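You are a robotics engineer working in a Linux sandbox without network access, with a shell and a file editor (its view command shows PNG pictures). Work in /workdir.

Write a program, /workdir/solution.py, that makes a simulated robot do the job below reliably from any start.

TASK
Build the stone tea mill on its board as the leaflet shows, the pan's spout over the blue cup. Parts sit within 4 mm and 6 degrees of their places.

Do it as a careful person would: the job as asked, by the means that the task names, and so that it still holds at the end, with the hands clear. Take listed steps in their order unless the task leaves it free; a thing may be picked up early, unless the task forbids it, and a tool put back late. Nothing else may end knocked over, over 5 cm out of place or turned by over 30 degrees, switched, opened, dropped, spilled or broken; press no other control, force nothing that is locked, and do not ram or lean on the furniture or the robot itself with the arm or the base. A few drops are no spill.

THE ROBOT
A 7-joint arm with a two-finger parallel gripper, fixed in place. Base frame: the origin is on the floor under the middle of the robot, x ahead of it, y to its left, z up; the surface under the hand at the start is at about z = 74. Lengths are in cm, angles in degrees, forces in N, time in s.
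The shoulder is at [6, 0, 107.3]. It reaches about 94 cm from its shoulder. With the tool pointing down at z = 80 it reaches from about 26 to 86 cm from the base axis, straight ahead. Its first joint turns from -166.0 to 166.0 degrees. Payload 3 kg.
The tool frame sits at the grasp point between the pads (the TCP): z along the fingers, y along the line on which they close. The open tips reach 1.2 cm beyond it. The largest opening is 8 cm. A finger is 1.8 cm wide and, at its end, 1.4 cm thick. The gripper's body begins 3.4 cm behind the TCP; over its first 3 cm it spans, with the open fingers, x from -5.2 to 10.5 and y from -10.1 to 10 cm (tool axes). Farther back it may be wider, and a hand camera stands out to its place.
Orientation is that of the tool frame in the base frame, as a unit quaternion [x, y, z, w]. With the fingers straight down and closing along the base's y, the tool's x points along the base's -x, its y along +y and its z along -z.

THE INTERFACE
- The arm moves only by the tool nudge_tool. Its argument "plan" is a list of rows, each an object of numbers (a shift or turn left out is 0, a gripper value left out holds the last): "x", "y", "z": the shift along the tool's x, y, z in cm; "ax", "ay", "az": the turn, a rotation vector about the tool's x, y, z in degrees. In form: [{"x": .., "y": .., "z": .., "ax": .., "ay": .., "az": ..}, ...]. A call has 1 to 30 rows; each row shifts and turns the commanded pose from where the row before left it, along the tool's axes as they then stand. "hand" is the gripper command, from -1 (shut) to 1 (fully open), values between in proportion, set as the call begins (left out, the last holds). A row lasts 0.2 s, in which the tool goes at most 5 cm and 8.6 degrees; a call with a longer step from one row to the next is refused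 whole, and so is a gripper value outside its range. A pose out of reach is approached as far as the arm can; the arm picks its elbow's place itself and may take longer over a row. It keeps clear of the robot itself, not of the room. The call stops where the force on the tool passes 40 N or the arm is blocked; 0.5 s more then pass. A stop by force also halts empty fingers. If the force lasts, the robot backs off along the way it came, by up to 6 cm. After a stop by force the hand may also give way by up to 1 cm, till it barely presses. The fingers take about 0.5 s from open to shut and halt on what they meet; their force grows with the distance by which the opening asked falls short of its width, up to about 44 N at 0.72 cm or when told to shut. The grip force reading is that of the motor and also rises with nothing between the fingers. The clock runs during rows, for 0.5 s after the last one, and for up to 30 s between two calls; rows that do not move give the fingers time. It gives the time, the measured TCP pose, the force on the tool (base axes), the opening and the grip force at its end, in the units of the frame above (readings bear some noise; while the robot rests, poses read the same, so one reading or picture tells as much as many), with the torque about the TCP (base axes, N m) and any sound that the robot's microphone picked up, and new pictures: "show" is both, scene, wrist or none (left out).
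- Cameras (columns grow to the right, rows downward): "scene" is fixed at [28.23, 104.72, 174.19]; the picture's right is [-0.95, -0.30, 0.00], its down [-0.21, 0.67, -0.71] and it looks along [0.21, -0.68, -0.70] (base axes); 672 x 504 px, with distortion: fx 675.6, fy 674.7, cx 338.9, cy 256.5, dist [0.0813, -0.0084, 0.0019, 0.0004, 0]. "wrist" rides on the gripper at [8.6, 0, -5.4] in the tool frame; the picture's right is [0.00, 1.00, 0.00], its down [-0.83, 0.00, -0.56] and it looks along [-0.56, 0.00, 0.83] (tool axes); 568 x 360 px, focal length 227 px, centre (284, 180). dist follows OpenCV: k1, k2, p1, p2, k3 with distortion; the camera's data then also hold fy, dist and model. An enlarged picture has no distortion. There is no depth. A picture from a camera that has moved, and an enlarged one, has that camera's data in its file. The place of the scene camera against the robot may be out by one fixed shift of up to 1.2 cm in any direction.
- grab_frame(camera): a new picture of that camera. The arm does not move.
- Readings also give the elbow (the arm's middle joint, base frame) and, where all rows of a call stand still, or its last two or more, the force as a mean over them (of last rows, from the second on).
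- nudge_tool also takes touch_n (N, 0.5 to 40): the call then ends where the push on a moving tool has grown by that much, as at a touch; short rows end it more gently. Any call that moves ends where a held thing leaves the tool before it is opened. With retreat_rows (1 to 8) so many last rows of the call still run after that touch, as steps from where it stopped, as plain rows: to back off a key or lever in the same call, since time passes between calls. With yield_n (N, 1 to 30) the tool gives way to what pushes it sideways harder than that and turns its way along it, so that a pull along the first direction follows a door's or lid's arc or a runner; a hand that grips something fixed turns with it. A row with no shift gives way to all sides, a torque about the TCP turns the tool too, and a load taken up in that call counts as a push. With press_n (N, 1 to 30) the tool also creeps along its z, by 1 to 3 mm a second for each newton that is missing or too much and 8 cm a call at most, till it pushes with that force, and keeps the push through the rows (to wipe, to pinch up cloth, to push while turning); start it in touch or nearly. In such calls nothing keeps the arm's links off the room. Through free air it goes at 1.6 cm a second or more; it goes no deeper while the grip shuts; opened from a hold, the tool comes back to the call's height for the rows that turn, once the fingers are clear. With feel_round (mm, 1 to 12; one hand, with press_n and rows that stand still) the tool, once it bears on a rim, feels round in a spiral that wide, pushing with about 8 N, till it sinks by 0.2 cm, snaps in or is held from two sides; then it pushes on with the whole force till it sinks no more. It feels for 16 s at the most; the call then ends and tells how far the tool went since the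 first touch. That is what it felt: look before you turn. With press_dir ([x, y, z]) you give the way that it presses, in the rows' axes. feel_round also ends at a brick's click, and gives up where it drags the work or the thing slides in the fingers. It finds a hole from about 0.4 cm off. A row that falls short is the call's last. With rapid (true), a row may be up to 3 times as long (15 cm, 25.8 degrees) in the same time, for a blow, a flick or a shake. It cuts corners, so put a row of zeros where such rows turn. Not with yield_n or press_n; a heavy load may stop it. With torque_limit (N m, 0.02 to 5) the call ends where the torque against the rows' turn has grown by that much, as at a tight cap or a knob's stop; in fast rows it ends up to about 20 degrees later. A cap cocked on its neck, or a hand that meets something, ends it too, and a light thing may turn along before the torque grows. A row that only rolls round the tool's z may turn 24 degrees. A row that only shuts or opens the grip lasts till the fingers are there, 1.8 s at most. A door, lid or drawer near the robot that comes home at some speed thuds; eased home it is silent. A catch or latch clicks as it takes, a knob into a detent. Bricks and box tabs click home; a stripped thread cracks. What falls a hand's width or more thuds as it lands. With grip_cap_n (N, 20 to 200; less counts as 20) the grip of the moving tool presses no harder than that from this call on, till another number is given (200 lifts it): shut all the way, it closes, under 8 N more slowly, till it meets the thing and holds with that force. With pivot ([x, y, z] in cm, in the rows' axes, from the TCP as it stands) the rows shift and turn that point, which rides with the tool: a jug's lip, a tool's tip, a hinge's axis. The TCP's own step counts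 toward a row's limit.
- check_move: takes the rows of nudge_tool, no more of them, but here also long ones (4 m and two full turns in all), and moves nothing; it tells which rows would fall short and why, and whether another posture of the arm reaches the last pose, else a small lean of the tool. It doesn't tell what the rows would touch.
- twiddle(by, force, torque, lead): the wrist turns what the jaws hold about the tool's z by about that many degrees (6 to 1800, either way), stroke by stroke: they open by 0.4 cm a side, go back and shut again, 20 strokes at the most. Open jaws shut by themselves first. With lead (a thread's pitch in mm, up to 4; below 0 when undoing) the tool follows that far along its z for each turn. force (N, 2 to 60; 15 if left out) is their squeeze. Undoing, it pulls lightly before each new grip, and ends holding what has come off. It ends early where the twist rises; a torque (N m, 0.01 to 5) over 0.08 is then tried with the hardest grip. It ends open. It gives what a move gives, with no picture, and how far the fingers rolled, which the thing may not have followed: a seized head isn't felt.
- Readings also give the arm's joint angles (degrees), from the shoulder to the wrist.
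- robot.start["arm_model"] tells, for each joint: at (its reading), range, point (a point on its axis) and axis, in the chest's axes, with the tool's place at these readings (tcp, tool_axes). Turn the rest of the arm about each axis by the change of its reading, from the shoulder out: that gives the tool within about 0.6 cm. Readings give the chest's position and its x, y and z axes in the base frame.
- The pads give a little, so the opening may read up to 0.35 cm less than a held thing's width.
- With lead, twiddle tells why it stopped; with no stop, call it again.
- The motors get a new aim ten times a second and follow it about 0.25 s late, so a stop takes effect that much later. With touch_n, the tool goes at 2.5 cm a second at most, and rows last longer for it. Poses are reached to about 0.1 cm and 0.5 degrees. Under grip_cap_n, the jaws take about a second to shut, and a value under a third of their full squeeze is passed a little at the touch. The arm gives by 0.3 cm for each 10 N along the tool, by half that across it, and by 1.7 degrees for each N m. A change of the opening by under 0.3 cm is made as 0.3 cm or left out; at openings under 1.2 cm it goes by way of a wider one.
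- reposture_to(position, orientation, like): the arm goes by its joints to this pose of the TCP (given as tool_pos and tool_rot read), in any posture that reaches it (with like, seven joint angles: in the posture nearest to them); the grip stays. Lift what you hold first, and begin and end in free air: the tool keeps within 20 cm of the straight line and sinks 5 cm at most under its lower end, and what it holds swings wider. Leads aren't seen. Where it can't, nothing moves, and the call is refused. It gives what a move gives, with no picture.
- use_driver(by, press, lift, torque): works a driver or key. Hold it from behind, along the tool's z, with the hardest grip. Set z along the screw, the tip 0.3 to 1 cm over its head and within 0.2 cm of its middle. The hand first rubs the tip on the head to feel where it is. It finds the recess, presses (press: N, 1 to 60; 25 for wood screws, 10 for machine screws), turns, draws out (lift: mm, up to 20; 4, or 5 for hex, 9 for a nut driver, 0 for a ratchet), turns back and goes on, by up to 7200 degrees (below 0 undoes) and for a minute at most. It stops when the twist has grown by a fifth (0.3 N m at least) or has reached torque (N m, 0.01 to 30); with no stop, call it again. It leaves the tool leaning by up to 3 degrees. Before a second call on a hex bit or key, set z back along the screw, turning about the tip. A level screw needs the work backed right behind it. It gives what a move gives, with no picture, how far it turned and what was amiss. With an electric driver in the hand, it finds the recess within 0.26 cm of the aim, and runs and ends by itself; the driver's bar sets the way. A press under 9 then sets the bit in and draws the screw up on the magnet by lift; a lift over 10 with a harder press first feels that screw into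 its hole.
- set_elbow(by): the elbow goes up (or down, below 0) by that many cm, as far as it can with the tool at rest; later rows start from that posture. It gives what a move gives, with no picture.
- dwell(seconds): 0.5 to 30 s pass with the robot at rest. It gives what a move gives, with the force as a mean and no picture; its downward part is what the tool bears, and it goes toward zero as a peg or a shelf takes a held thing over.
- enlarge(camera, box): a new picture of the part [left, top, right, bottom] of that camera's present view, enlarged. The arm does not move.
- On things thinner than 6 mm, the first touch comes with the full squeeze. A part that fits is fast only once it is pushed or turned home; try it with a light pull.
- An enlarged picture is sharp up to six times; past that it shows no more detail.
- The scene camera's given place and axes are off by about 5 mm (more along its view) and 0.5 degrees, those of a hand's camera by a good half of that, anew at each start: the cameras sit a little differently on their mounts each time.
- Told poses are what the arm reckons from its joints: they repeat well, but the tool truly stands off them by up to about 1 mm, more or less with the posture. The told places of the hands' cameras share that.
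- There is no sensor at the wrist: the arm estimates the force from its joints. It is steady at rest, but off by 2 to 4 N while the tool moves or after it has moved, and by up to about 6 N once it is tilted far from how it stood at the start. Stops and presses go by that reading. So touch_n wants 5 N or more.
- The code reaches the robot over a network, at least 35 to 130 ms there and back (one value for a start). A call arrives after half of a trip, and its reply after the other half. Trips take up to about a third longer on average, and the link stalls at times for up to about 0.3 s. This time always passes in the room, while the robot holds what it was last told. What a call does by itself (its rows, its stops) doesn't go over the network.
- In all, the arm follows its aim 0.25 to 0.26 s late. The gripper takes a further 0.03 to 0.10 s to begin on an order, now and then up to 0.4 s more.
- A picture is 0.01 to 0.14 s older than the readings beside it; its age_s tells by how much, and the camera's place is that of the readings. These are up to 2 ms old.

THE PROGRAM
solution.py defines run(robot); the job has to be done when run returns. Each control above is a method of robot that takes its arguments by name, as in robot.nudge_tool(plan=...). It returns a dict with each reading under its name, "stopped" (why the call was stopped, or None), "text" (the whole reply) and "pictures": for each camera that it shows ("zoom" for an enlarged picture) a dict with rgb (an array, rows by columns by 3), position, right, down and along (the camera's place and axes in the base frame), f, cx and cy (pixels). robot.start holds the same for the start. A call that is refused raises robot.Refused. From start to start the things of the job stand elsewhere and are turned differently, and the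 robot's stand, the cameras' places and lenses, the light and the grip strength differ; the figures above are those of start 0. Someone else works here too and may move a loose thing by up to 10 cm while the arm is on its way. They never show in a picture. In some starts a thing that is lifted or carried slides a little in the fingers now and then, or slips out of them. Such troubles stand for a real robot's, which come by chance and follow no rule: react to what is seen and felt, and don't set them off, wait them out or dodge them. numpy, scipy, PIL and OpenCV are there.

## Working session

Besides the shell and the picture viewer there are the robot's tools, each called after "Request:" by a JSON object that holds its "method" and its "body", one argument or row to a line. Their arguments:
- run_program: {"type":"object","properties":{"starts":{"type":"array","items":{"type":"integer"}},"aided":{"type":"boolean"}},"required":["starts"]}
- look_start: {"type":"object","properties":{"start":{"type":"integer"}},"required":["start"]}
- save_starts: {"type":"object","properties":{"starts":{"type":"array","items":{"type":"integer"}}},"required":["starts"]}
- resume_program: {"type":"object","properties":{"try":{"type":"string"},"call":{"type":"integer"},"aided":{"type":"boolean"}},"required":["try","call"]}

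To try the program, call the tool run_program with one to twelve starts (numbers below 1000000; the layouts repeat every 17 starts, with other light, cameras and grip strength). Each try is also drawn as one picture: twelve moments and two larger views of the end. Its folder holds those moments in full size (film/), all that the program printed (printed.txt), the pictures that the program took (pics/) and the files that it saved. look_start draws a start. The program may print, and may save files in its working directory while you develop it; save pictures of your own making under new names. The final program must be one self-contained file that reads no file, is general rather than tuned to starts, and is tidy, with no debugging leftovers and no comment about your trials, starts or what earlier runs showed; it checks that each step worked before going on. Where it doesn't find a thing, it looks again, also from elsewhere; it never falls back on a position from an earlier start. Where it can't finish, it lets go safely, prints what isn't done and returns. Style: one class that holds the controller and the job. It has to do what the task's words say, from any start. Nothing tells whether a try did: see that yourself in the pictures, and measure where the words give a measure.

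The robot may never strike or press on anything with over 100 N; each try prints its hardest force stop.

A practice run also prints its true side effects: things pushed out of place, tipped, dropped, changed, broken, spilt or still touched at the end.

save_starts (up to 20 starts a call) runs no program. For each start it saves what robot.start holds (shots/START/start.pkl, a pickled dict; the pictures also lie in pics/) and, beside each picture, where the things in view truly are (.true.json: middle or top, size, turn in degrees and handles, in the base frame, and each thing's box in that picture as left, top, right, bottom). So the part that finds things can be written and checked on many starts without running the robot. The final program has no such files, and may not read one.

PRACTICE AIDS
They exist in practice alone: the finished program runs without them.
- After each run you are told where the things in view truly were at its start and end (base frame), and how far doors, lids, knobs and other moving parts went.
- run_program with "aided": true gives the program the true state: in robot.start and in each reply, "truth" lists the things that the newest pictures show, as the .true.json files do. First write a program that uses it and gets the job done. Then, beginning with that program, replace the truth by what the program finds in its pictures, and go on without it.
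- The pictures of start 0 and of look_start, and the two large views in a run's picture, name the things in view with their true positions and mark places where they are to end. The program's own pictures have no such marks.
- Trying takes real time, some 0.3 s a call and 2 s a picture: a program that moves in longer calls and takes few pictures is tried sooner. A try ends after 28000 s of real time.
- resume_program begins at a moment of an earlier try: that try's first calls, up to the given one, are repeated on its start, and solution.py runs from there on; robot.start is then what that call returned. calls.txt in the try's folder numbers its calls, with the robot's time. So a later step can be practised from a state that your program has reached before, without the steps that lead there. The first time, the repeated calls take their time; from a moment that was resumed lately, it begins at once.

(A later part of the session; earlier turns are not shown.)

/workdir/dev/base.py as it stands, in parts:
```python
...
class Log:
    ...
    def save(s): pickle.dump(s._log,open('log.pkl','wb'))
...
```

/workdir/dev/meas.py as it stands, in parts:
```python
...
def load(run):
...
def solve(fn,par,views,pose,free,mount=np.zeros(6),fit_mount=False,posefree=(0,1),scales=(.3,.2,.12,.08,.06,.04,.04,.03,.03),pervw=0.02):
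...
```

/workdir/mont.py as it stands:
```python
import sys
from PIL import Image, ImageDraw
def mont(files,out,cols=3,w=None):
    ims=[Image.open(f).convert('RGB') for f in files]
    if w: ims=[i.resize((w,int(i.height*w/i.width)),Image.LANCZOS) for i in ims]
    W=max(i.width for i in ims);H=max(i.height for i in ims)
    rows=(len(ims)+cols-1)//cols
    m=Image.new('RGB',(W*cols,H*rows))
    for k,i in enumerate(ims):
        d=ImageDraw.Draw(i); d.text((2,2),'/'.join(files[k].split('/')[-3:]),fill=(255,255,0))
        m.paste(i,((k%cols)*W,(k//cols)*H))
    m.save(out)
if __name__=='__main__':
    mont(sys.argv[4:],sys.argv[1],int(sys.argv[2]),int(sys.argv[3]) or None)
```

```bash
cd /workdir; P=runs/008_start5/pics; head -c 4500 runs/008_start5/printed.txt; python3 mont.py m.png 2 0 $(ls $P/*zoom.png | tail -2)
```

```text
[0.1, 0, 0] [-0.009  0.001 -0.01 ] [ 0.121 -0.005 -0.065] [ 6.24  6.05 -5.5 ]
[0, 0.1, 0] [ 0.061 -0.07   0.   ] [ 0.126 -0.012 -0.064] [ 6.2   6.07 -5.49]
[0, 0, 0.1] [ 0.061 -0.04  -0.01 ] [ 0.135 -0.01  -0.067] [ 6.19  6.02 -5.49]
[0, 0, 0.02] [ 0.061 -0.04   0.03 ] [ 0.144 -0.013 -0.069] [ 6.19  6.03 -5.5 ]
[0.05, 0, 0] [-0.013  0.005  0.02 ] [ 0.137 -0.006 -0.073] [ 6.19  6.04 -5.5 ]
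[0, 0, 0.5] [0.017 0.035 0.03 ] [ 0.145 -0.016 -0.067] [ 6.18  6.04 -5.48]
[0, 0, 0.5] [0.027 0.015 0.03 ] [ 0.126 -0.003 -0.042] [ 6.17  6.04 -5.53]
[0, 0, 0] [0.027 0.015 0.04 ] [ 0.14  -0.008 -0.048] [ 6.17  6.04 -5.53]
[0, 0, 2] [ 0.007 -0.035  0.01 ] [ 0.128  0.004 -0.051] [ 6.17  6.06 -5.48]
[0, 0, 2] [-0.003 -0.015 -0.03 ] [ 0.11  -0.014 -0.068] [ 6.22  6.07 -5.48]
[0, 0, -5] [-0.033 -0.025  0.05 ] [ 0.15  -0.015 -0.054] [ 6.24  6.06 -5.6 ]
[0, 0, 0] [-0.023 -0.025  0.05 ] [ 0.134 -0.002 -0.062] [ 6.2   6.05 -5.5 ]
[0, 0, 2] [-0.013 -0.025 -0.   ] [ 0.135  0.011 -0.066] [ 6.19  6.05 -5.48]
t [0, 0, 1] [ 0.017 -0.045 -0.   ] [ 0.136  0.014 -0.051]
t [0, 0, 1] [ 0.027 -0.045 -0.01 ] [ 0.149 -0.001 -0.037]
t [0, 0, -2] [-0.013 -0.055 -0.   ] [ 0.134 -0.001 -0.064]
t [0, 0, 1] [-0.023 -0.085 -0.02 ] [ 0.126  0.005 -0.042]
stopped stopped in row 4: the force on the tool passed its limit at 40 N (the readings are from after the stop); the commanded pose is now the measured one
time: 24.2
tool_pos: [29.03, 63.13, 77.71]
tool_rot: [-0.386, 0.923, -0.006, 0.0]
wrist_force: [-0.9, -0.4, 1.8]
torque: [-0.09, -0.22, 0.14]
grip_width: 0.0
finger_force: 0.0
joint angles: [54.8, 47.4, 17.0, 95.5, -20.0, 40.7, 36.6]
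elbow: [20.5, 24.69, 122.89]
joints allow a turn about the tool's z of: [120.0, -260.0]
chest position: [-0.0, 0.01, 107.32]
chest axes: [[1.0, 0.0, 0.0], [0.0, 1.0, -0.0001], [0.0, 0.0001, 1.0]]
stops so far: 1, the hardest at 40 N
stopped in row 4: the force on the tool changed by as much as was asked; the commanded pose now lies on the row's line, as far along as the tool got
None [28.96, 63.13, 77.73] [-0.4, -1.4, 0.9] 25.4
None [28.94, 63.16, 77.84] [-0.5, -1.7, 0.0] 26.5
None [28.95, 63.16, 77.85] [-0.5, -1.7, 0.0] 27.7
None [28.93, 63.13, 78.37] [-0.2, -0.4, 0.2] 28.9
stopped in row 21: the force on the tool changed by as much as was asked; the commanded pose now lies on the row's line, as far along as the tool got [29.0, 63.18, 77.67] [-1.0, -0.4, 1.7] 33.8
None [29.0, 63.16, 77.66] [-1.0, -0.3, 1.5] 35.0
None [29.05, 63.05, 77.68] [0.0, 0.0, 4.2] 36.1
None [29.04, 63.08, 77.65] [0.5, -0.3, 5.6] 37.3
None [28.95, 63.14, 78.47] [0.3, -0.4, 0.9] 38.5
time: 41.1
tool_pos: [29.0, 63.15, 77.71]
tool_rot: [-0.387, 0.922, -0.008, -0.001]
wrist_force: [1.5, 0.1, 5.5]
mean force: [0.42, -0.11, 3.25]
torque: [-0.28, 0.13, 0.18]
grip_width: 0.0
finger_force: 0.1
joint angles: [55.0, 47.4, 16.9, 95.3, -20.0, 40.9, 36.5]
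elbow: [20.49, 24.81, 122.89]
joints allow a turn about the tool's z of: [120.0, -260.0]
chest position: [-0.0, -0.01, 107.32]
chest axes: [[1.0, 0.0, 0.0], [0.0, 1.0, 0.0001], [0.0, -0.0001, 1.0]]
stops so far: 1, the hardest at 40 N
None [28.98, 63.12, 78.51] [-0.3, -0.4, 0.7] 42.3
None [29.02, 63.13, 77.85] [0.3, -1.2, 1.0] 43.1
time: 50.8
tool_pos: [29.03, 63.09, 76.31]
tool_rot: [-0.418, 0.905, -0.081, 0.009]
wrist_force: [-0.3, 0.1, 0.4]
mean force: [0.25, 0.43, 5.68]
torque: [-0.06, 0.02, -0.04]
grip_width: 0.0
finger_force: 0.1
joint angles: [59.8, 50.7, 13.6, 89.2, -23.8, 49.5, 36.4]
elbow: [19.2, 26.5, 121.1]
joints allow a turn about the tool's z of: [120.0, -260.0]
the tool went since the first touch: [-0.02, -0.09, -1.39]
chest position: [-0.0, 0.0, 107.32]
chest axes: [[1.0, 0.0, 0.0], [0.0, 1.0, 0.0], [0.0, 0.0, 1.0]]
stops so far: 1, the hardest at 40 N
stopped in row 3: it sank and bears again, or is held from two sides; the commanded pose is now the measured one
None [28.92, 63.26, 77.35] [-0.3, -0.2, 0.4] 52.0
```

View /workdir/m.png

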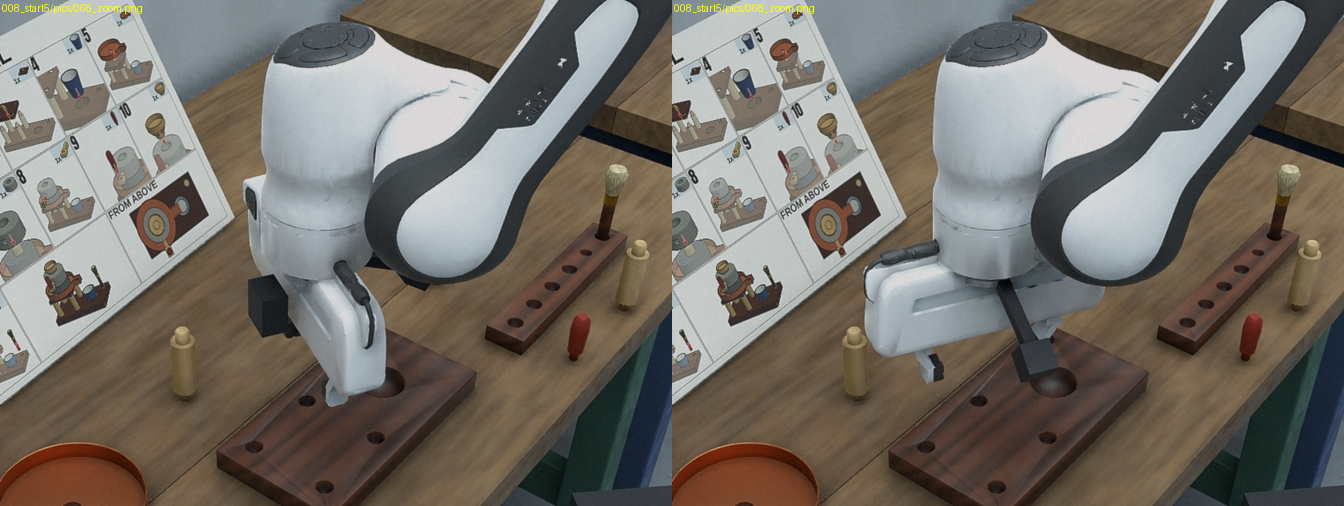

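```bash
mkdir -p /workdir/src; cd /workdir/src; cat > a_geom.py <<'E'
"""Build the stone tea mill on its board, in the order of the leaflet.

Every thing is known by its shape.  The wrist camera, calibrated on the fingers
and the board, finds things by colour and measures them by their edges: on the
table, in the fingers and on the mill.  Each part is gripped where the hand has
room, measured again over its seat, put in by touch and then checked.
Lengths are in cm, angles in degrees, forces in N; poses are 4 x 4 matrices.
"""
from types import SimpleNamespace as Record

import cv2
import numpy as np
from scipy.spatial.transform import Rotation


# ---------------------------------------------------------------- poses

def frame(rot=None, pos=(0, 0, 0)):
    pose = np.eye(4)
    if rot is not None:
        pose[:3, :3] = rot
    pose[:3, 3] = pos
    return pose


def shift(x=0, y=0, z=0):
    return frame(pos=(x, y, z))


def turn(axis, degrees):
    return frame(Rotation.from_euler(axis, degrees, degrees=True).as_matrix())


def inv(pose):
    return frame(pose[:3, :3].T, -pose[:3, :3].T @ pose[:3, 3])


def apply(pose, pts):
    return np.asarray(pts, float) @ pose[:3, :3].T + pose[:3, 3]


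def from_twist(v):
    """The pose that a shift and a rotation vector stand for."""
    return frame(Rotation.from_rotvec(v[3:], degrees=True).as_matrix(), v[:3])


def to_twist(pose):
    return np.r_[pose[:3, 3], Rotation.from_matrix(pose[:3, :3]).as_rotvec(degrees=True)]


def apart(a, b):
    """Distance and angle between two poses."""
    v = to_twist(inv(a) @ b)
    return np.linalg.norm(v[:3]), np.linalg.norm(v[3:])


def wrap(angle, low=-180):
    return (angle - low) % 360 + low


def heading(v):
    return np.degrees(np.arctan2(v[1], v[0]))


def yaw_of(pose):
    """The turn about the vertical that is left when the lean is taken out."""
    return heading((pose[0, 0] + pose[1, 1], pose[1, 0] - pose[0, 1]))


def lean_of(pose):
    return np.degrees(np.arccos(np.clip(pose[2, 2], -1, 1)))


def unit(v):
    return v / (np.linalg.norm(v, axis=-1, keepdims=True) + 1e-9)


# ---------------------------------------------------------------- shapes

def lathe(*profile, at=(0, 0)):
    """A turned body from (radius, height) pairs, bottom up."""
    r, z = np.array(profile, float).T
    return Record(r=r, z=z, at=at,
                  lo=np.r_[np.subtract(at, r.max()), z[0]], hi=np.r_[np.add(at, r.max()), z[-1]])


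def block(*limits):
    """A box from its x, y and z limits."""
    lo, hi = np.sort(np.array(limits, float), axis=1).T
    return Record(r=None, lo=lo, hi=hi)


def outside(bodies, pts):
    """Roughly how far points lie outside of a set of bodies; negative inside."""
    x, y, z = np.moveaxis(pts, -1, 0)
    gap = np.full(x.shape, np.inf)
    for body in bodies:
        if body.r is None:
            side = np.maximum(np.maximum(body.lo[0] - x, x - body.hi[0]),
                              np.maximum(body.lo[1] - y, y - body.hi[1]))
        else:
            side = np.hypot(x - body.at[0], y - body.at[1]) - np.interp(z, body.z, body.r)
        gap = np.minimum(gap, np.maximum(side, np.maximum(body.lo[2] - z, z - body.hi[2])))
    return gap


def outside_shape(shape, pts):
    return np.maximum(outside(shape.solid, pts), -outside(shape.hollow, pts))


def ring(radius, z, at=(0, 0), span=(0, 360)):
    """Edge points (place and direction) round a level circle."""
    a = np.radians(np.linspace(*span, int(np.clip(30 * radius, 20, 80)), endpoint=False))
    c, s = np.cos(a), np.sin(a)
    return np.c_[at[0] + radius * c, at[1] + radius * s, z + 0 * a, -s, c, 0 * a]


def line(a, b):
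    """Edge points (place and direction) along a straight edge, short of its ends."""
    a, b = np.array(a, float), np.array(b, float)
    count = int(np.clip(np.linalg.norm(b - a) / 0.22, 5, 40))
    share = np.linspace(0.1, 0.9, count)[:, None]
    return np.c_[a + share * (b - a), unit(b - a) + 0 * share]


def loop(*corners):
    return np.vstack([line(a, b) for a, b in zip(corners, corners[1:] + corners[:1])])


def rectangle(x0, x1, y0, y1, z):
    return loop((x0, y0, z), (x1, y0, z), (x1, y1, z), (x0, y1, z))


def lattice(lo, hi, step):
    axes = [np.linspace(a, b, int(np.ceil((b - a) / step)) + 1) for a, b in zip(lo, hi)]
    return np.stack(np.meshgrid(*axes, indexing='ij'), -1).reshape(-1, len(axes))


def make_shape(solid, edges, hollow=()):
    """Solid bodies less hollow ones, with the edges that show in a picture."""
    lo = np.min([body.lo for body in solid], axis=0)
    hi = np.max([body.hi for body in solid], axis=0)
    return Record(solid=solid, hollow=hollow, edges=np.vstack(edges), lo=lo, hi=hi,
                  middle=(lo + hi) / 2, radius=np.linalg.norm(hi - lo) / 2, skin=None)


def skin_of(shape):
    """Points that cover the surface of a shape."""
    if shape.skin is None:
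        pts = lattice(shape.lo, shape.hi, 0.25)
        shape.skin = pts[np.abs(outside_shape(shape, pts)) < 0.13]
    return shape.skin


def contour(body, eye):
    """Edge points where the curved side of a turned body leaves the sight of an eye."""
    r, z = np.r_[0, body.r, 0], np.r_[body.z[0], body.z, body.z[-1]]
    dr, dz = np.diff(r), np.diff(z)
    reach, bearing = np.hypot(*eye[:2]) + 1e-9, np.arctan2(eye[1], eye[0])
    limit = (r[:-1] * dz + (eye[2] - z[:-1]) * dr) / (reach * np.maximum(dz, 1e-9))
    edges = [np.zeros((0, 6))]
    for i in np.flatnonzero((np.abs(limit) < 1) & (dz > 0.6)):
        for a in bearing + np.arccos(limit[i]) * np.array([-1, 1]):
            edges.append(line(*[(r[j] * np.cos(a), r[j] * np.sin(a), z[j]) for j in (i, i + 1)]))
    for i in range(1, len(r) - 1):
        rim = ring(r[i], z[i])
        facing = rim[:, :2] @ eye[:2] / (r[i] * reach)
        edges.append(rim[(facing > limit[i - 1]) != (facing > limit[i])])
    return np.vstack(edges)


def hidden(shape, pts, eye):
    """Which points a shape hides from an eye, all in the shape's frame."""
    ray = unit(eye - pts)
    with np.errstate(divide='ignore', invalid='ignore'):
        ends = np.stack([(shape.lo - pts) / ray, (shape.hi - pts) / ray])
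    first = np.maximum(ends.min(0).max(1), 0.12)
    last = np.minimum(ends.max(0).min(1), np.linalg.norm(eye - pts, axis=1))
    cut = last > first
    if cut.any():
        along = first[cut, None] + np.linspace(0, 1, 60) ** 1.5 * (last - first)[cut, None]
        probes = pts[cut, None] + along[..., None] * ray[cut, None]
        cut[cut] = (outside_shape(shape, probes) < -0.03).any(1)
    return cut


E
cat > b_things.py <<'E'
# ---------------------------------------------------------------- the things

CORNERS = [(4, 4), (-4, 4), (4, -4), (-4, -4)]     # of the legs, about the mill's axis
MILL_AT, CUP_AT, BRUSH_AT = (-5.75, 0), (5.05, 0), (9.95, 4.2)
LEGS_AT = [(MILL_AT[0] + x, y) for x, y in CORNERS]
RACK_HOLES = [(-10, 0.8), (-6, 0.8), (-2, 0.8), (2, 0.8), (6, 0.6), (10, 0.8)]
SOCKET_Z, SOCKET_DEPTH, CRANK_TIP = 2.1, 2.3, 5.22

BOARD = make_shape(
    [block((-12.25, 12.25), (-6.5, 6.5), (0, 2.4))],
    [rectangle(-12.24, 12.24, -6.49, 6.49, 2.35), rectangle(-12.25, 12.25, -6.5, 6.5, 0.03),
     ring(2.3, 2.4, CUP_AT)]
    + [ring(r, z, at) for at in LEGS_AT + [BRUSH_AT] for r, z in ((0.86, 2.4), (0.735, 2.28))],
    [lathe((0.735, 1), (0.735, 2.28), (0.86, 2.4), (0.86, 3), at=at) for at in LEGS_AT + [BRUSH_AT]]
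    + [lathe((2.2, 1.6), (2.3, 2.4), (2.3, 3), at=CUP_AT)])
RACK = make_shape(
    [block((-12.2, 12.2), (-2.2, 2.2), (0, 2))],
    [rectangle(-12.2, 12.2, -2.17, 2.17, 1.95), rectangle(-12.2, 12.2, -2.2, 2.2, 0.03)]
    + [ring(r, 2, (x, 0)) for x, r in RACK_HOLES],
    [lathe((r, 0.6), (r, 3), at=(x, 0)) for x, r in RACK_HOLES])
LEAFLET = make_shape(
    [block((-21, 21), (-0.3, 0), (0, 32.4))],
    [loop((-21, -0.3, 0), (21, -0.3, 0), (21, -0.3, 32.4), (-21, -0.3, 32.4))])
LEG = make_shape(
    [lathe((0.56, 0), (0.7, 0.25), (0.7, 1.299), (1.155, 1.3), (1.155, 7.3), (0.7, 7.301),
           (0.7, 8.35), (0.56, 8.6))],
    [ring(1.155, 1.3), ring(1.155, 7.3), ring(0.7, 1.3), ring(0.7, 7.3),
     ring(0.56, 0), ring(0.56, 8.6)])
SEAT = make_shape(
    [lathe((0.9, 1.4), (0.9, 3.3), (0.72, 3.6)), block((-5.6, 5.6), (-5.6, 5.6), (0, 1.4))],
    [rectangle(-5.59, 5.59, -5.59, 5.59, 1.35), rectangle(-5.6, 5.6, -5.6, 5.6, 0.03),
     ring(0.9, 1.4), ring(0.72, 3.6)]
    + [ring(r, z, at) for at in CORNERS for r, z in ((0.89, 1.4), (0.735, 1.24))],
    [lathe((0.735, -1), (0.735, 1.24), (0.89, 1.4), (0.89, 2), at=at) for at in CORNERS])
CUP = make_shape(
    [lathe((1.93, 0), (2.3, 2.4), (2.81, 4.95))],
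    [ring(2.81, 4.95), ring(2.57, 4.95)],
    [lathe((1.7, 0.5), (2.57, 4.95), (2.57, 6))])
PAN = make_shape(
    [lathe((6.82, 0), (6.82, 2.1)), block((0, 9.8), (-1.35, 1.35), (0, 2.1))],
    [ring(6.62, 0.38, span=(12, 348)), ring(0.93, 0.4), line((9.8, -1.15, 0.38), (9.8, 1.15, 0.38))]
    + [line((6.8, side * y, z), (9.8, side * y, z)) for side in (-1, 1)
       for y, z in ((1.35, 0), (1.35, 2.1), (1.15, 0.38))]
    + [line((9.8, y, 0), (9.8, y, 2.1)) for y in (-1.35, 1.35)],
    [lathe((6.62, 0.4), (6.62, 3)), lathe((0.93, -1), (0.93, 1)),
     block((0, 11), (-1.15, 1.15), (0.4, 3))])
BED = make_shape(
    [lathe((4.5, 0.1), (4.5, 3.18), (1.34, 3.181), (1.34, 5.38), (1.11, 5.7))],
    [ring(4.5, 3.18), ring(1.34, 3.2), ring(1.11, 5.7)])
RUNNER = make_shape(
    [lathe((4.5, 0.15), (4.5, 3.98), (4.3, 4.2))],
    [ring(1.65, 4.2), ring(1.45, 4.0),
     loop(*[(4.46, y, SOCKET_Z + z) for y, z in ((-0.62, -0.62), (0.62, -0.62),
                                                 (0.62, 0.62), (-0.62, 0.62))])],
    [lathe((1.45, -1), (1.45, 4.0), (1.65, 4.2), (1.65, 5))])
CRANK = make_shape(
    [block((-1.28, 1.42), (-1.1, 1.1), (0, 1.2)), block((0, CRANK_TIP), (-0.6, 0.6), (0, 1.2))],
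    [ring(0.51, 1.08)]
    + [line((x0, side * y0, z), (x1, side * y1, z)) for z in (0.02, 1.17) for side in (-1, 1)
       for x0, y0, x1, y1 in ((-1.28, 0, -1.28, 1.1), (-1.28, 1.09, 1.42, 1.09),
                              (1.42, 0.6, 4.95, 0.6), (CRANK_TIP, 0, CRANK_TIP, 0.45))],
    [lathe((0.51, -1), (0.51, 1.08), (0.62, 1.2), (0.62, 2))])
HANDLE = make_shape(
    [lathe((0.35, 0), (0.44, 0.15), (0.44, 1.199), (0.79, 1.2), (0.935, 4.0), (0.845, 5.18),
           (0.505, 5.6))],
    [ring(0.79, 1.2), ring(0.505, 5.6)])
HOPPER = make_shape(
    [lathe((1.22, 0), (1.38, 0.2), (1.38, 1.199), (2.0, 1.2), (2.8, 2.42), (2.8, 3.57))],
    [ring(2.8, 3.57), ring(2.56, 3.57), ring(2.55, 2.52), ring(1.08, 1.37)],
    [lathe((1.08, -1), (1.08, 1.37), (2.55, 2.52), (2.56, 4))])
BRUSH = make_shape(
    [lathe((0.55, 0), (0.65, 0.2), (0.65, 5.97), (0.72, 5.971), (0.72, 7.2), (1.21, 9.6),
           (0.92, 10.3))],
    [ring(0.72, 5.97), ring(0.72, 7.2), ring(0.92, 10.3)])

# The parts in the leaflet's order.
#   on, home: the thing that takes the part, and the part's pose in that thing's frame
#   entry:    how deep it goes in;  faces: how many turns of it look alike (0: all)
#   hold:     where the grasp point lies in it;  width, gap: the opening on it and round it
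PARTS = {
    **{f'leg {i + 1}': Record(
        shape=LEG, on='board', home=shift(*at, 1.1), entry=1.3, faces=0,
        hold=(0, 0, 6.1), width=2.3, gap=4.2) for i, at in enumerate(LEGS_AT)},
    'seat': Record(
        shape=SEAT, on='board', home=shift(*MILL_AT, 8.4), entry=1.3, faces=4,
        hold=(0, 0, 2.8), width=1.8, gap=3.6),
    'cup': Record(
        shape=CUP, on='board', home=shift(*CUP_AT, 1.6), entry=0.8, faces=0,
        hold=(0, 0, 4.3), width=5.6, gap=7.2),
    'pan': Record(
        shape=PAN, on='seat', home=shift(z=1.4), entry=2.2, faces=1,
        hold=(0, 6.68, 1.8), width=0.25, gap=1.8),
    'bed stone': Record(
        shape=BED, on='seat', home=shift(z=1.8), entry=1.8, faces=0,
        hold=(0, 0, 4.6), width=2.7, gap=4.6),
    'runner stone': Record(
        shape=RUNNER, on='bed stone', home=shift(z=3.2) @ turn('z', -90), entry=2.5, faces=1,
        hold=(0, 2.8, 3.9), width=3.35, gap=4.3),
    'crank arm': Record(
        shape=CRANK, on='runner stone', entry=SOCKET_DEPTH, faces=1,
        home=shift(4.5 - SOCKET_DEPTH + CRANK_TIP, 0, SOCKET_Z - 0.6) @ turn('z', 180),
        hold=(0, 0, 1.35), width=2.2, gap=3.6),
    'crank handle': Record(
        shape=HANDLE, on='crank arm', home=shift(), entry=1.2, faces=0,
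        hold=(0, 0, 3.8), width=1.85, gap=3.4),
    'hopper': Record(
        shape=HOPPER, on='runner stone', home=shift(z=3), entry=1.2, faces=0,
        hold=(0, 0, 3.1), width=5.6, gap=7.2),
    'brush': Record(
        shape=BRUSH, on='board', home=shift(*BRUSH_AT, 1), entry=1.4, faces=0,
        hold=(0, 0, 7.3), width=1.6, gap=3.8),
}


# ---------------------------------------------------------------- the hand

DOWN = turn('y', 180)                   # the tool pointing down, its camera looking along +x
MOUNT = shift(8.6, 0, -5.5) @ turn('y', -34.22) @ turn('z', 90)      # the told camera
WRIST_F, WRIST_SIZE = 226.8, np.array([568, 360])
YAW_RANGE = (-108, 198)                 # of the tool against the arm's direction
BODY = [block((-2.2, 2.2), (-10.2, 10.2), (-5, -3.4)),
        block((-3.2, 3.2), (-10.4, 10.4), (-12, -5)),
        block((-5.3, 0), (-3, 3), (-10, -4.6)),
        block((6.7, 10.6), (-1.9, 1.9), (-9, -4.4)),
        block((0, 9), (-1.2, 1.2), (-12, -7)),
        block((-5.5, 5.5), (-5.5, 5.5), (-30, -10.5))]


def fingers(opening):
    """The two fingers at an opening, in the tool's frame."""
    solid, edges = [], []
    for side in (-1, 1):
        def y(depth):
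            return side * (opening / 2 + depth)
        solid += [block((-0.92, 0.92), (y(0), y(1.35)), (-0.7, 1.1)),
                  block((-1.1, 1.1), (y(0.45), y(2.0)), (-1.5, -0.6)),
                  block((-1.1, 1.1), (y(0.9), y(2.7)), (-3.4, -1.5))]
        edges += [line((0.88, y(0.15), 0.88), (0.88, y(1.2), 0.88)),
                  line((-0.88, y(0.1), -0.62), (-0.88, y(0.6), -0.62)),
                  line((0.88, y(0.82), -0.55), (0.88, y(0.83), 0.8)),
                  line((0.88, y(1.28), -0.55), (0.88, y(1.29), 0.8))]
    return make_shape(solid, edges)


def hull(bodies, step):
    """Points on the faces of some boxes."""
    grids = [lattice(body.lo, body.hi, step) for body in bodies]
    return np.vstack([pts[outside([body], pts) > -1e-6] for body, pts in zip(bodies, grids)])


BODY_POINTS = np.vstack([hull(BODY[:-1], 0.8), hull(BODY[-1:], 2)])
PALM = make_shape([block((-2, 2), (-10, 10), (-10, -3.5))], [np.zeros((0, 6))])


E
cat > c_vision.py <<'E'
# ---------------------------------------------------------------- measuring in pictures

OPPONENT = np.array([[1 / 3, 1.5, 0.6], [1 / 3, -1.5, 0.6], [1 / 3, 0, -1.2]], np.float32)


def make_view(picture, opening):
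    """A wrist picture as brightness and two colour channels, with its gradients and place."""
    rgb = np.asarray(picture['rgb'], np.float32)
    colour = np.log(cv2.GaussianBlur(rgb, (0, 0), 1.0) + 25) @ OPPONENT
    gx, gy = (cv2.Sobel(colour, cv2.CV_32F, *way, scale=1 / 8) for way in ((1, 0), (0, 1)))
    axes = np.column_stack([picture['right'], picture['down'], picture['along']])
    tool = frame(Rotation.from_matrix(axes).as_matrix(), picture['position']) @ inv(MOUNT)
    return Record(colour=colour, gx=gx, gy=gy, size=np.array(rgb.shape[1::-1]),
                  noise=float(np.median(np.sqrt((gx ** 2 + gy ** 2).sum(2)))),
                  f=picture['f'], centre=np.array([picture['cx'], picture['cy']]) - 0.5,
                  tool=tool, pose=tool @ MOUNT, hand=[(fingers(opening), tool), (PALM, tool)])


def project(view, pts):
    """Pixels and depths of points."""
    local = apply(inv(view.pose), pts)
    depth = np.maximum(local[..., 2], 1e-3)
    return local[..., :2] / depth[..., None] * view.f + view.centre, depth


def in_picture(view, pixels, border=3):
    return ((pixels > border) & (pixels < view.size - 1 - border)).all(-1)


def sample(image, pixels):
    pixels = pixels.astype(np.float32)
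    return cv2.remap(image, pixels[..., 0], pixels[..., 1], cv2.INTER_LINEAR)


def in_sight(view, pts, things):
    """Which points show in a view past the hand and some (shape, pose) pairs."""
    seen = in_picture(view, project(view, pts)[0])
    for shape, pose in things + view.hand:
        if seen.any():
            back = inv(pose)
            seen[seen] = ~hidden(shape, apply(back, pts[seen]), apply(back, view.pose[:3, 3]))
    return seen


def edges_in_sight(view, shape, pose, others):
    edges = shape.edges
    if shape.solid[0].r is not None:
        edges = np.vstack([edges, contour(shape.solid[0], apply(inv(pose), view.pose[:3, 3]))])
    return edges[in_sight(view, apply(pose, edges[:, :3]), [(shape, pose)] + others)]


def match_edges(view, pose, edges, tolerance):
    """Pair edge points with the nearest clear edges of a picture.

    Gives the points, the direction in which the picture measures each of them,
    how far each is off that way, and how good each match is (0 to 1).
    """
    pts = apply(pose, edges[:, :3])
    pixels, depth = project(view, pts)
    along = unit(project(view, pts + 0.01 * edges[:, 3:] @ pose[:3, :3].T)[0] - pixels)
    across = along[:, ::-1] * (-1, 1)
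    scale = view.f / depth
    width = np.maximum(tolerance * scale, 0.7)
    reach = int(min(2.5 * np.median(width), 45)) + 2
    steps = np.arange(-reach, reach + 1.0)
    track = pixels[:, None] + steps[:, None] * across[:, None]
    gx, gy = (sum(sample(g, track + k * along[:, None]) for k in (-2, 0, 2)) / 3
              for g in (view.gx, view.gy))
    rise, askew = (np.linalg.norm(gx * way[:, None, :1] + gy * way[:, None, 1:], axis=2)
                   for way in (across, along))
    before, here, after = rise[:, :-2], rise[:, 1:-1], rise[:, 2:]
    peak = (here > before) & (here >= after) & (here > 2 * askew[:, 1:-1])
    at = steps[1:-1] + peak * 0.5 * (before - after) / np.minimum(before - 2 * here + after, -1e-9)
    clear = peak * here ** 2 / (here ** 2 + (3 * view.noise + 0.006) ** 2)
    score = clear * np.exp(-0.5 * (at / width[:, None]) ** 2)
    best = np.arange(len(pts)), score.argmax(1)
    slope = -(across * (pixels - view.centre)).sum(1) / view.f
    return pts, np.c_[across, slope] @ view.pose[:3, :3].T, at[best] / scale, score[best]


def leverage(axes, pts, ways):
    """How far a twist of a frame moves points along given directions."""
    ways = ways @ axes[:3, :3]
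    return np.c_[ways, np.radians(np.cross(apply(inv(axes), pts), ways))]


def fit(shape, pose, views, slack, others=(), axes=None, reach=0.5, finest=0.03):
    """Move a shape from a guessed pose onto its edges in some views.

    slack tells how far it may be off along and about the axes (level ones through
    its middle, unless given), reach how far the edges are sought at first.
    Gives the pose, the share of its edges found (quality) and how many show (count).
    """
    if axes is None:
        axes = frame(pos=apply(pose, shape.middle))
    stiffness = 1 / np.maximum(slack, 1e-4) ** 2
    local, moved = inv(axes) @ pose, np.zeros(6)
    rounds = int(np.ceil(np.log(reach / finest) / np.log(1.45))) + 1
    for i, tolerance in enumerate([*np.geomspace(reach, finest, rounds), finest, finest]):
        if i in (0, rounds // 2 + 1):
            shown = [(view, edges_in_sight(view, shape, pose, list(others))) for view in views]
        matches = [match_edges(view, pose, edges, tolerance)
                   for view, edges in shown if len(edges) > 5]
        if not matches:
            return Record(pose=pose, quality=0.0, count=0)
        pts, ways, off, score = (np.concatenate(column) for column in zip(*matches))
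        rows = leverage(frame(axes[:3, :3], apply(axes, moved[:3])), pts, ways)
        weight = score / (0.1 ** 2 + tolerance ** 2)
        moved += np.linalg.solve(rows.T @ (rows * weight[:, None]) + np.diag(stiffness),
                                 rows.T @ (weight * off) - stiffness * moved)
        pose = axes @ from_twist(moved) @ local
    return Record(pose=pose, quality=float(score.mean()), count=len(score))


def calibrate(views, finger_view, board, mount, others):
    """The camera's true place on the tool and the board's pose, from both their edges."""
    stiffness = np.diag(1 / np.array([1, 1, 1, 1, 1, 1, 2, 2, 2, 1e-3, 1e-3, 5]) ** 2)
    for tolerance in (0.5, 0.4, 0.3, 0.2, 0.15, 0.1, 0.08, 0.06, 0.05, 0.04, 0.04):
        normal, pull = stiffness.copy(), np.zeros(12)
        for view in views + [finger_view]:
            view.pose = view.tool @ mount
            if view is finger_view:
                pts, ways, off, score = match_edges(view, view.tool, view.hand[0][0].edges,
                                                    tolerance / 2)
                weight, on_board = 30 * score, np.zeros((len(pts), 6))
            else:
                edges = edges_in_sight(view, BOARD, board, others)
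                pts, ways, off, weight = match_edges(view, board, edges, tolerance)
                on_board = leverage(board, pts, ways)
            rows = np.c_[-leverage(view.pose, pts, ways), on_board]
            normal += rows.T @ (rows * weight[:, None]) / 0.1 ** 2
            pull += rows.T @ (weight * off) / 0.1 ** 2
        step = np.linalg.solve(normal, pull)
        mount, board = mount @ from_twist(step[:6]), board @ from_twist(step[6:])
    return mount, board


E
cd /workdir; cat > dev/t1.py <<'E'
import sys; sys.path.insert(0,'/workdir/dev')
exec(''.join(open(f'/workdir/src/{n}.py').read() for n in('a_geom','b_things','c_vision')))
import glob,json,pickle,time
from PIL import Image
np.set_printoptions(precision=3,suppress=True,linewidth=200)
print(MOUNT)
def pic(f):
    p=json.load(open(f[:-4]+'.json')); p['rgb']=np.array(Image.open(f).convert('RGB')); return p
fs=sorted(glob.glob('runs/006_start5/pics/*zoom.png'))
V=[make_view(pic(f),8) for f in fs if 84<=int(f[-12:-9])<=103]
F=make_view(pic('runs/007_start5/pics/051_zoom.png'),7.99)
t=time.time()
m,b=calibrate(V[2:],F,shift(27.3,40,74)@turn('z',-44),MOUNT,[])
print(time.time()-t,m[:3,3]-MOUNT[:3,3],to_twist(inv(MOUNT)@m),b[:3,3],yaw_of(b))
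for v in V:
    v.pose=v.tool@m; t=time.time(); r=fit(BOARD,b,[v],(1,1,.1,0,0,3)); print(r.pose[:3,3],round(yaw_of(r.pose),2),round(r.quality,2),r.count,round(time.time()-t,2))
# leaflet geometry from the scene pictures' boxes
t=[x for x in json.load(open('shots/13/pics/000_scene.true.json'))['things'] if x['name']=='leaflet'][0]
p=json.load(open('runs/004_start13/pics/001_zoom.json')); C=np.c_[p['right'],p['down'],p['along']]
T=inv(shift(*t['centre'][:2],74)@turn('z',t['yaw']))
for nm,u,v,x in (('top left',181,16,-21),('top right',587,161,21),('bottom right',415,482,21),('bottom left',71,291,-21),('foot back',513,386,21)):
    o=apply(T,p['position']); d=T[:3,:3]@C@[(u-p['cx'])/p['f'],(v-p['cy'])/p['f'],1]
    z=26.5 if 'top' in nm else 0.1
    print(nm,o+d*(x-o[0])/d[0],o+d*(z-o[2])/d[2])
E
python3 dev/t1.py
```

```text
[[ 0.    -0.827 -0.562  8.6  ]
 [ 1.     0.     0.     0.   ]
 [ 0.    -0.562  0.827 -5.5  ]
 [ 0.     0.     0.     1.   ]]
0.2251279354095459 [ 0.055 -0.288 -0.732] [-0.288  0.366 -0.636  0.6    0.086  0.032] [27.012 40.196 73.928] -45.34727828364525
[27.144 40.139 73.722] -45.43 0.48 516 0.02
[27.107 40.234 73.858] -45.29 0.54 469 0.02
[26.993 40.124 73.968] -45.21 0.52 448 0.02
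[26.97  40.231 73.88 ] -45.34 0.53 420 0.02
[27.032 40.174 73.946] -45.27 0.53 458 0.02
[27.004 40.196 73.953] -45.15 0.53 504 0.02
[26.998 40.195 73.934] -45.31 0.56 377 0.01
[27.065 40.222 73.945] -45.28 0.51 504 0.02
[27.032 40.209 73.835] -45.53 0.56 367 0.01
top left [-21.      5.553  27.32 ] [-22.267   7.231  26.5  ]
top right [21.     5.665 27.315] [20.54   7.334 26.5  ]
bottom right [21.    -8.348  0.429] [20.886 -8.001  0.1  ]
bottom left [-21.     -9.441   0.856] [-21.721  -8.649   0.1  ]
foot back [21.     9.97   0.958] [20.701 11.111  0.1  ]
```

```bash
cd /workdir; cat > dev/viz.py <<'E'
import glob,json,pickle,time
from PIL import Image
np.set_printoptions(precision=3,suppress=True,linewidth=200)
def pic(f):
    p=json.load(open(f[:-4]+'.json')); p['rgb']=np.array(Image.open(f).convert('RGB')); return p
def rgb_of(v): return np.clip(np.exp(v.colour@np.linalg.inv(OPPONENT))-25,0,255).astype(np.uint8)
def overlay(v,items,tol=.04,im=None,gain=1.0):
    im=np.clip(rgb_of(v)*gain,0,255).astype(np.uint8) if im is None else im
    for shape,pose,others in items:
        e=shape.edges if others is None else edges_in_sight(v,shape,pose,others)
        if len(e)<2: continue
        pts,ways,off,sc=match_edges(v,pose,e,tol)
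        for a,s in zip(project(v,pts)[0],sc): cv2.circle(im,tuple(int(c) for c in np.round(a*16)),11,(0,255,0) if s>.3 else (255,0,255),-1,cv2.LINE_AA,4)
    return im
def sheet(ims,out='/workdir/m.png',cols=3):
    ims=list(ims)
    while len(ims)%cols: ims.append(ims[0]*0)
    Image.fromarray(np.vstack([np.hstack(ims[i:i+cols]) for i in range(0,len(ims),cols)])).save(out)
E
cat > dev/t1.py <<'E'
exec(''.join(open(f'/workdir/src/{n}.py').read() for n in('a_geom','b_things','c_vision'))); exec(open('/workdir/dev/viz.py').read())
fs=sorted(glob.glob('runs/006_start5/pics/*zoom.png'))
V=[make_view(pic(f),8) for f in fs if 84<=int(f[-12:-9])<=103]
F=make_view(pic('runs/007_start5/pics/051_zoom.png'),7.99)
m,b=calibrate(V[2:],F,shift(27.3,40,74)@turn('z',-44),MOUNT,[])
ims=[overlay(F,[(*F.hand[0],None)],gain=2),overlay(V[4],[(BOARD,b,[])],gain=1.5)]
M=np.load('dev/mount5.npy'); m2=shift(*M[:3])@MOUNT@from_twist(np.r_[0,0,0,M[3:]]); F.pose=F.tool@m2; V[4].pose=V[4].tool@m2
ims+=[overlay(F,[(*F.hand[0],None)],gain=2),overlay(V[4],[(BOARD,shift(27.02,40.165,74)@turn('z',-45.1),[])],gain=1.5)]
sheet(ims,cols=2)
E
python3 dev/t1.py
```

```text
(no output)
```

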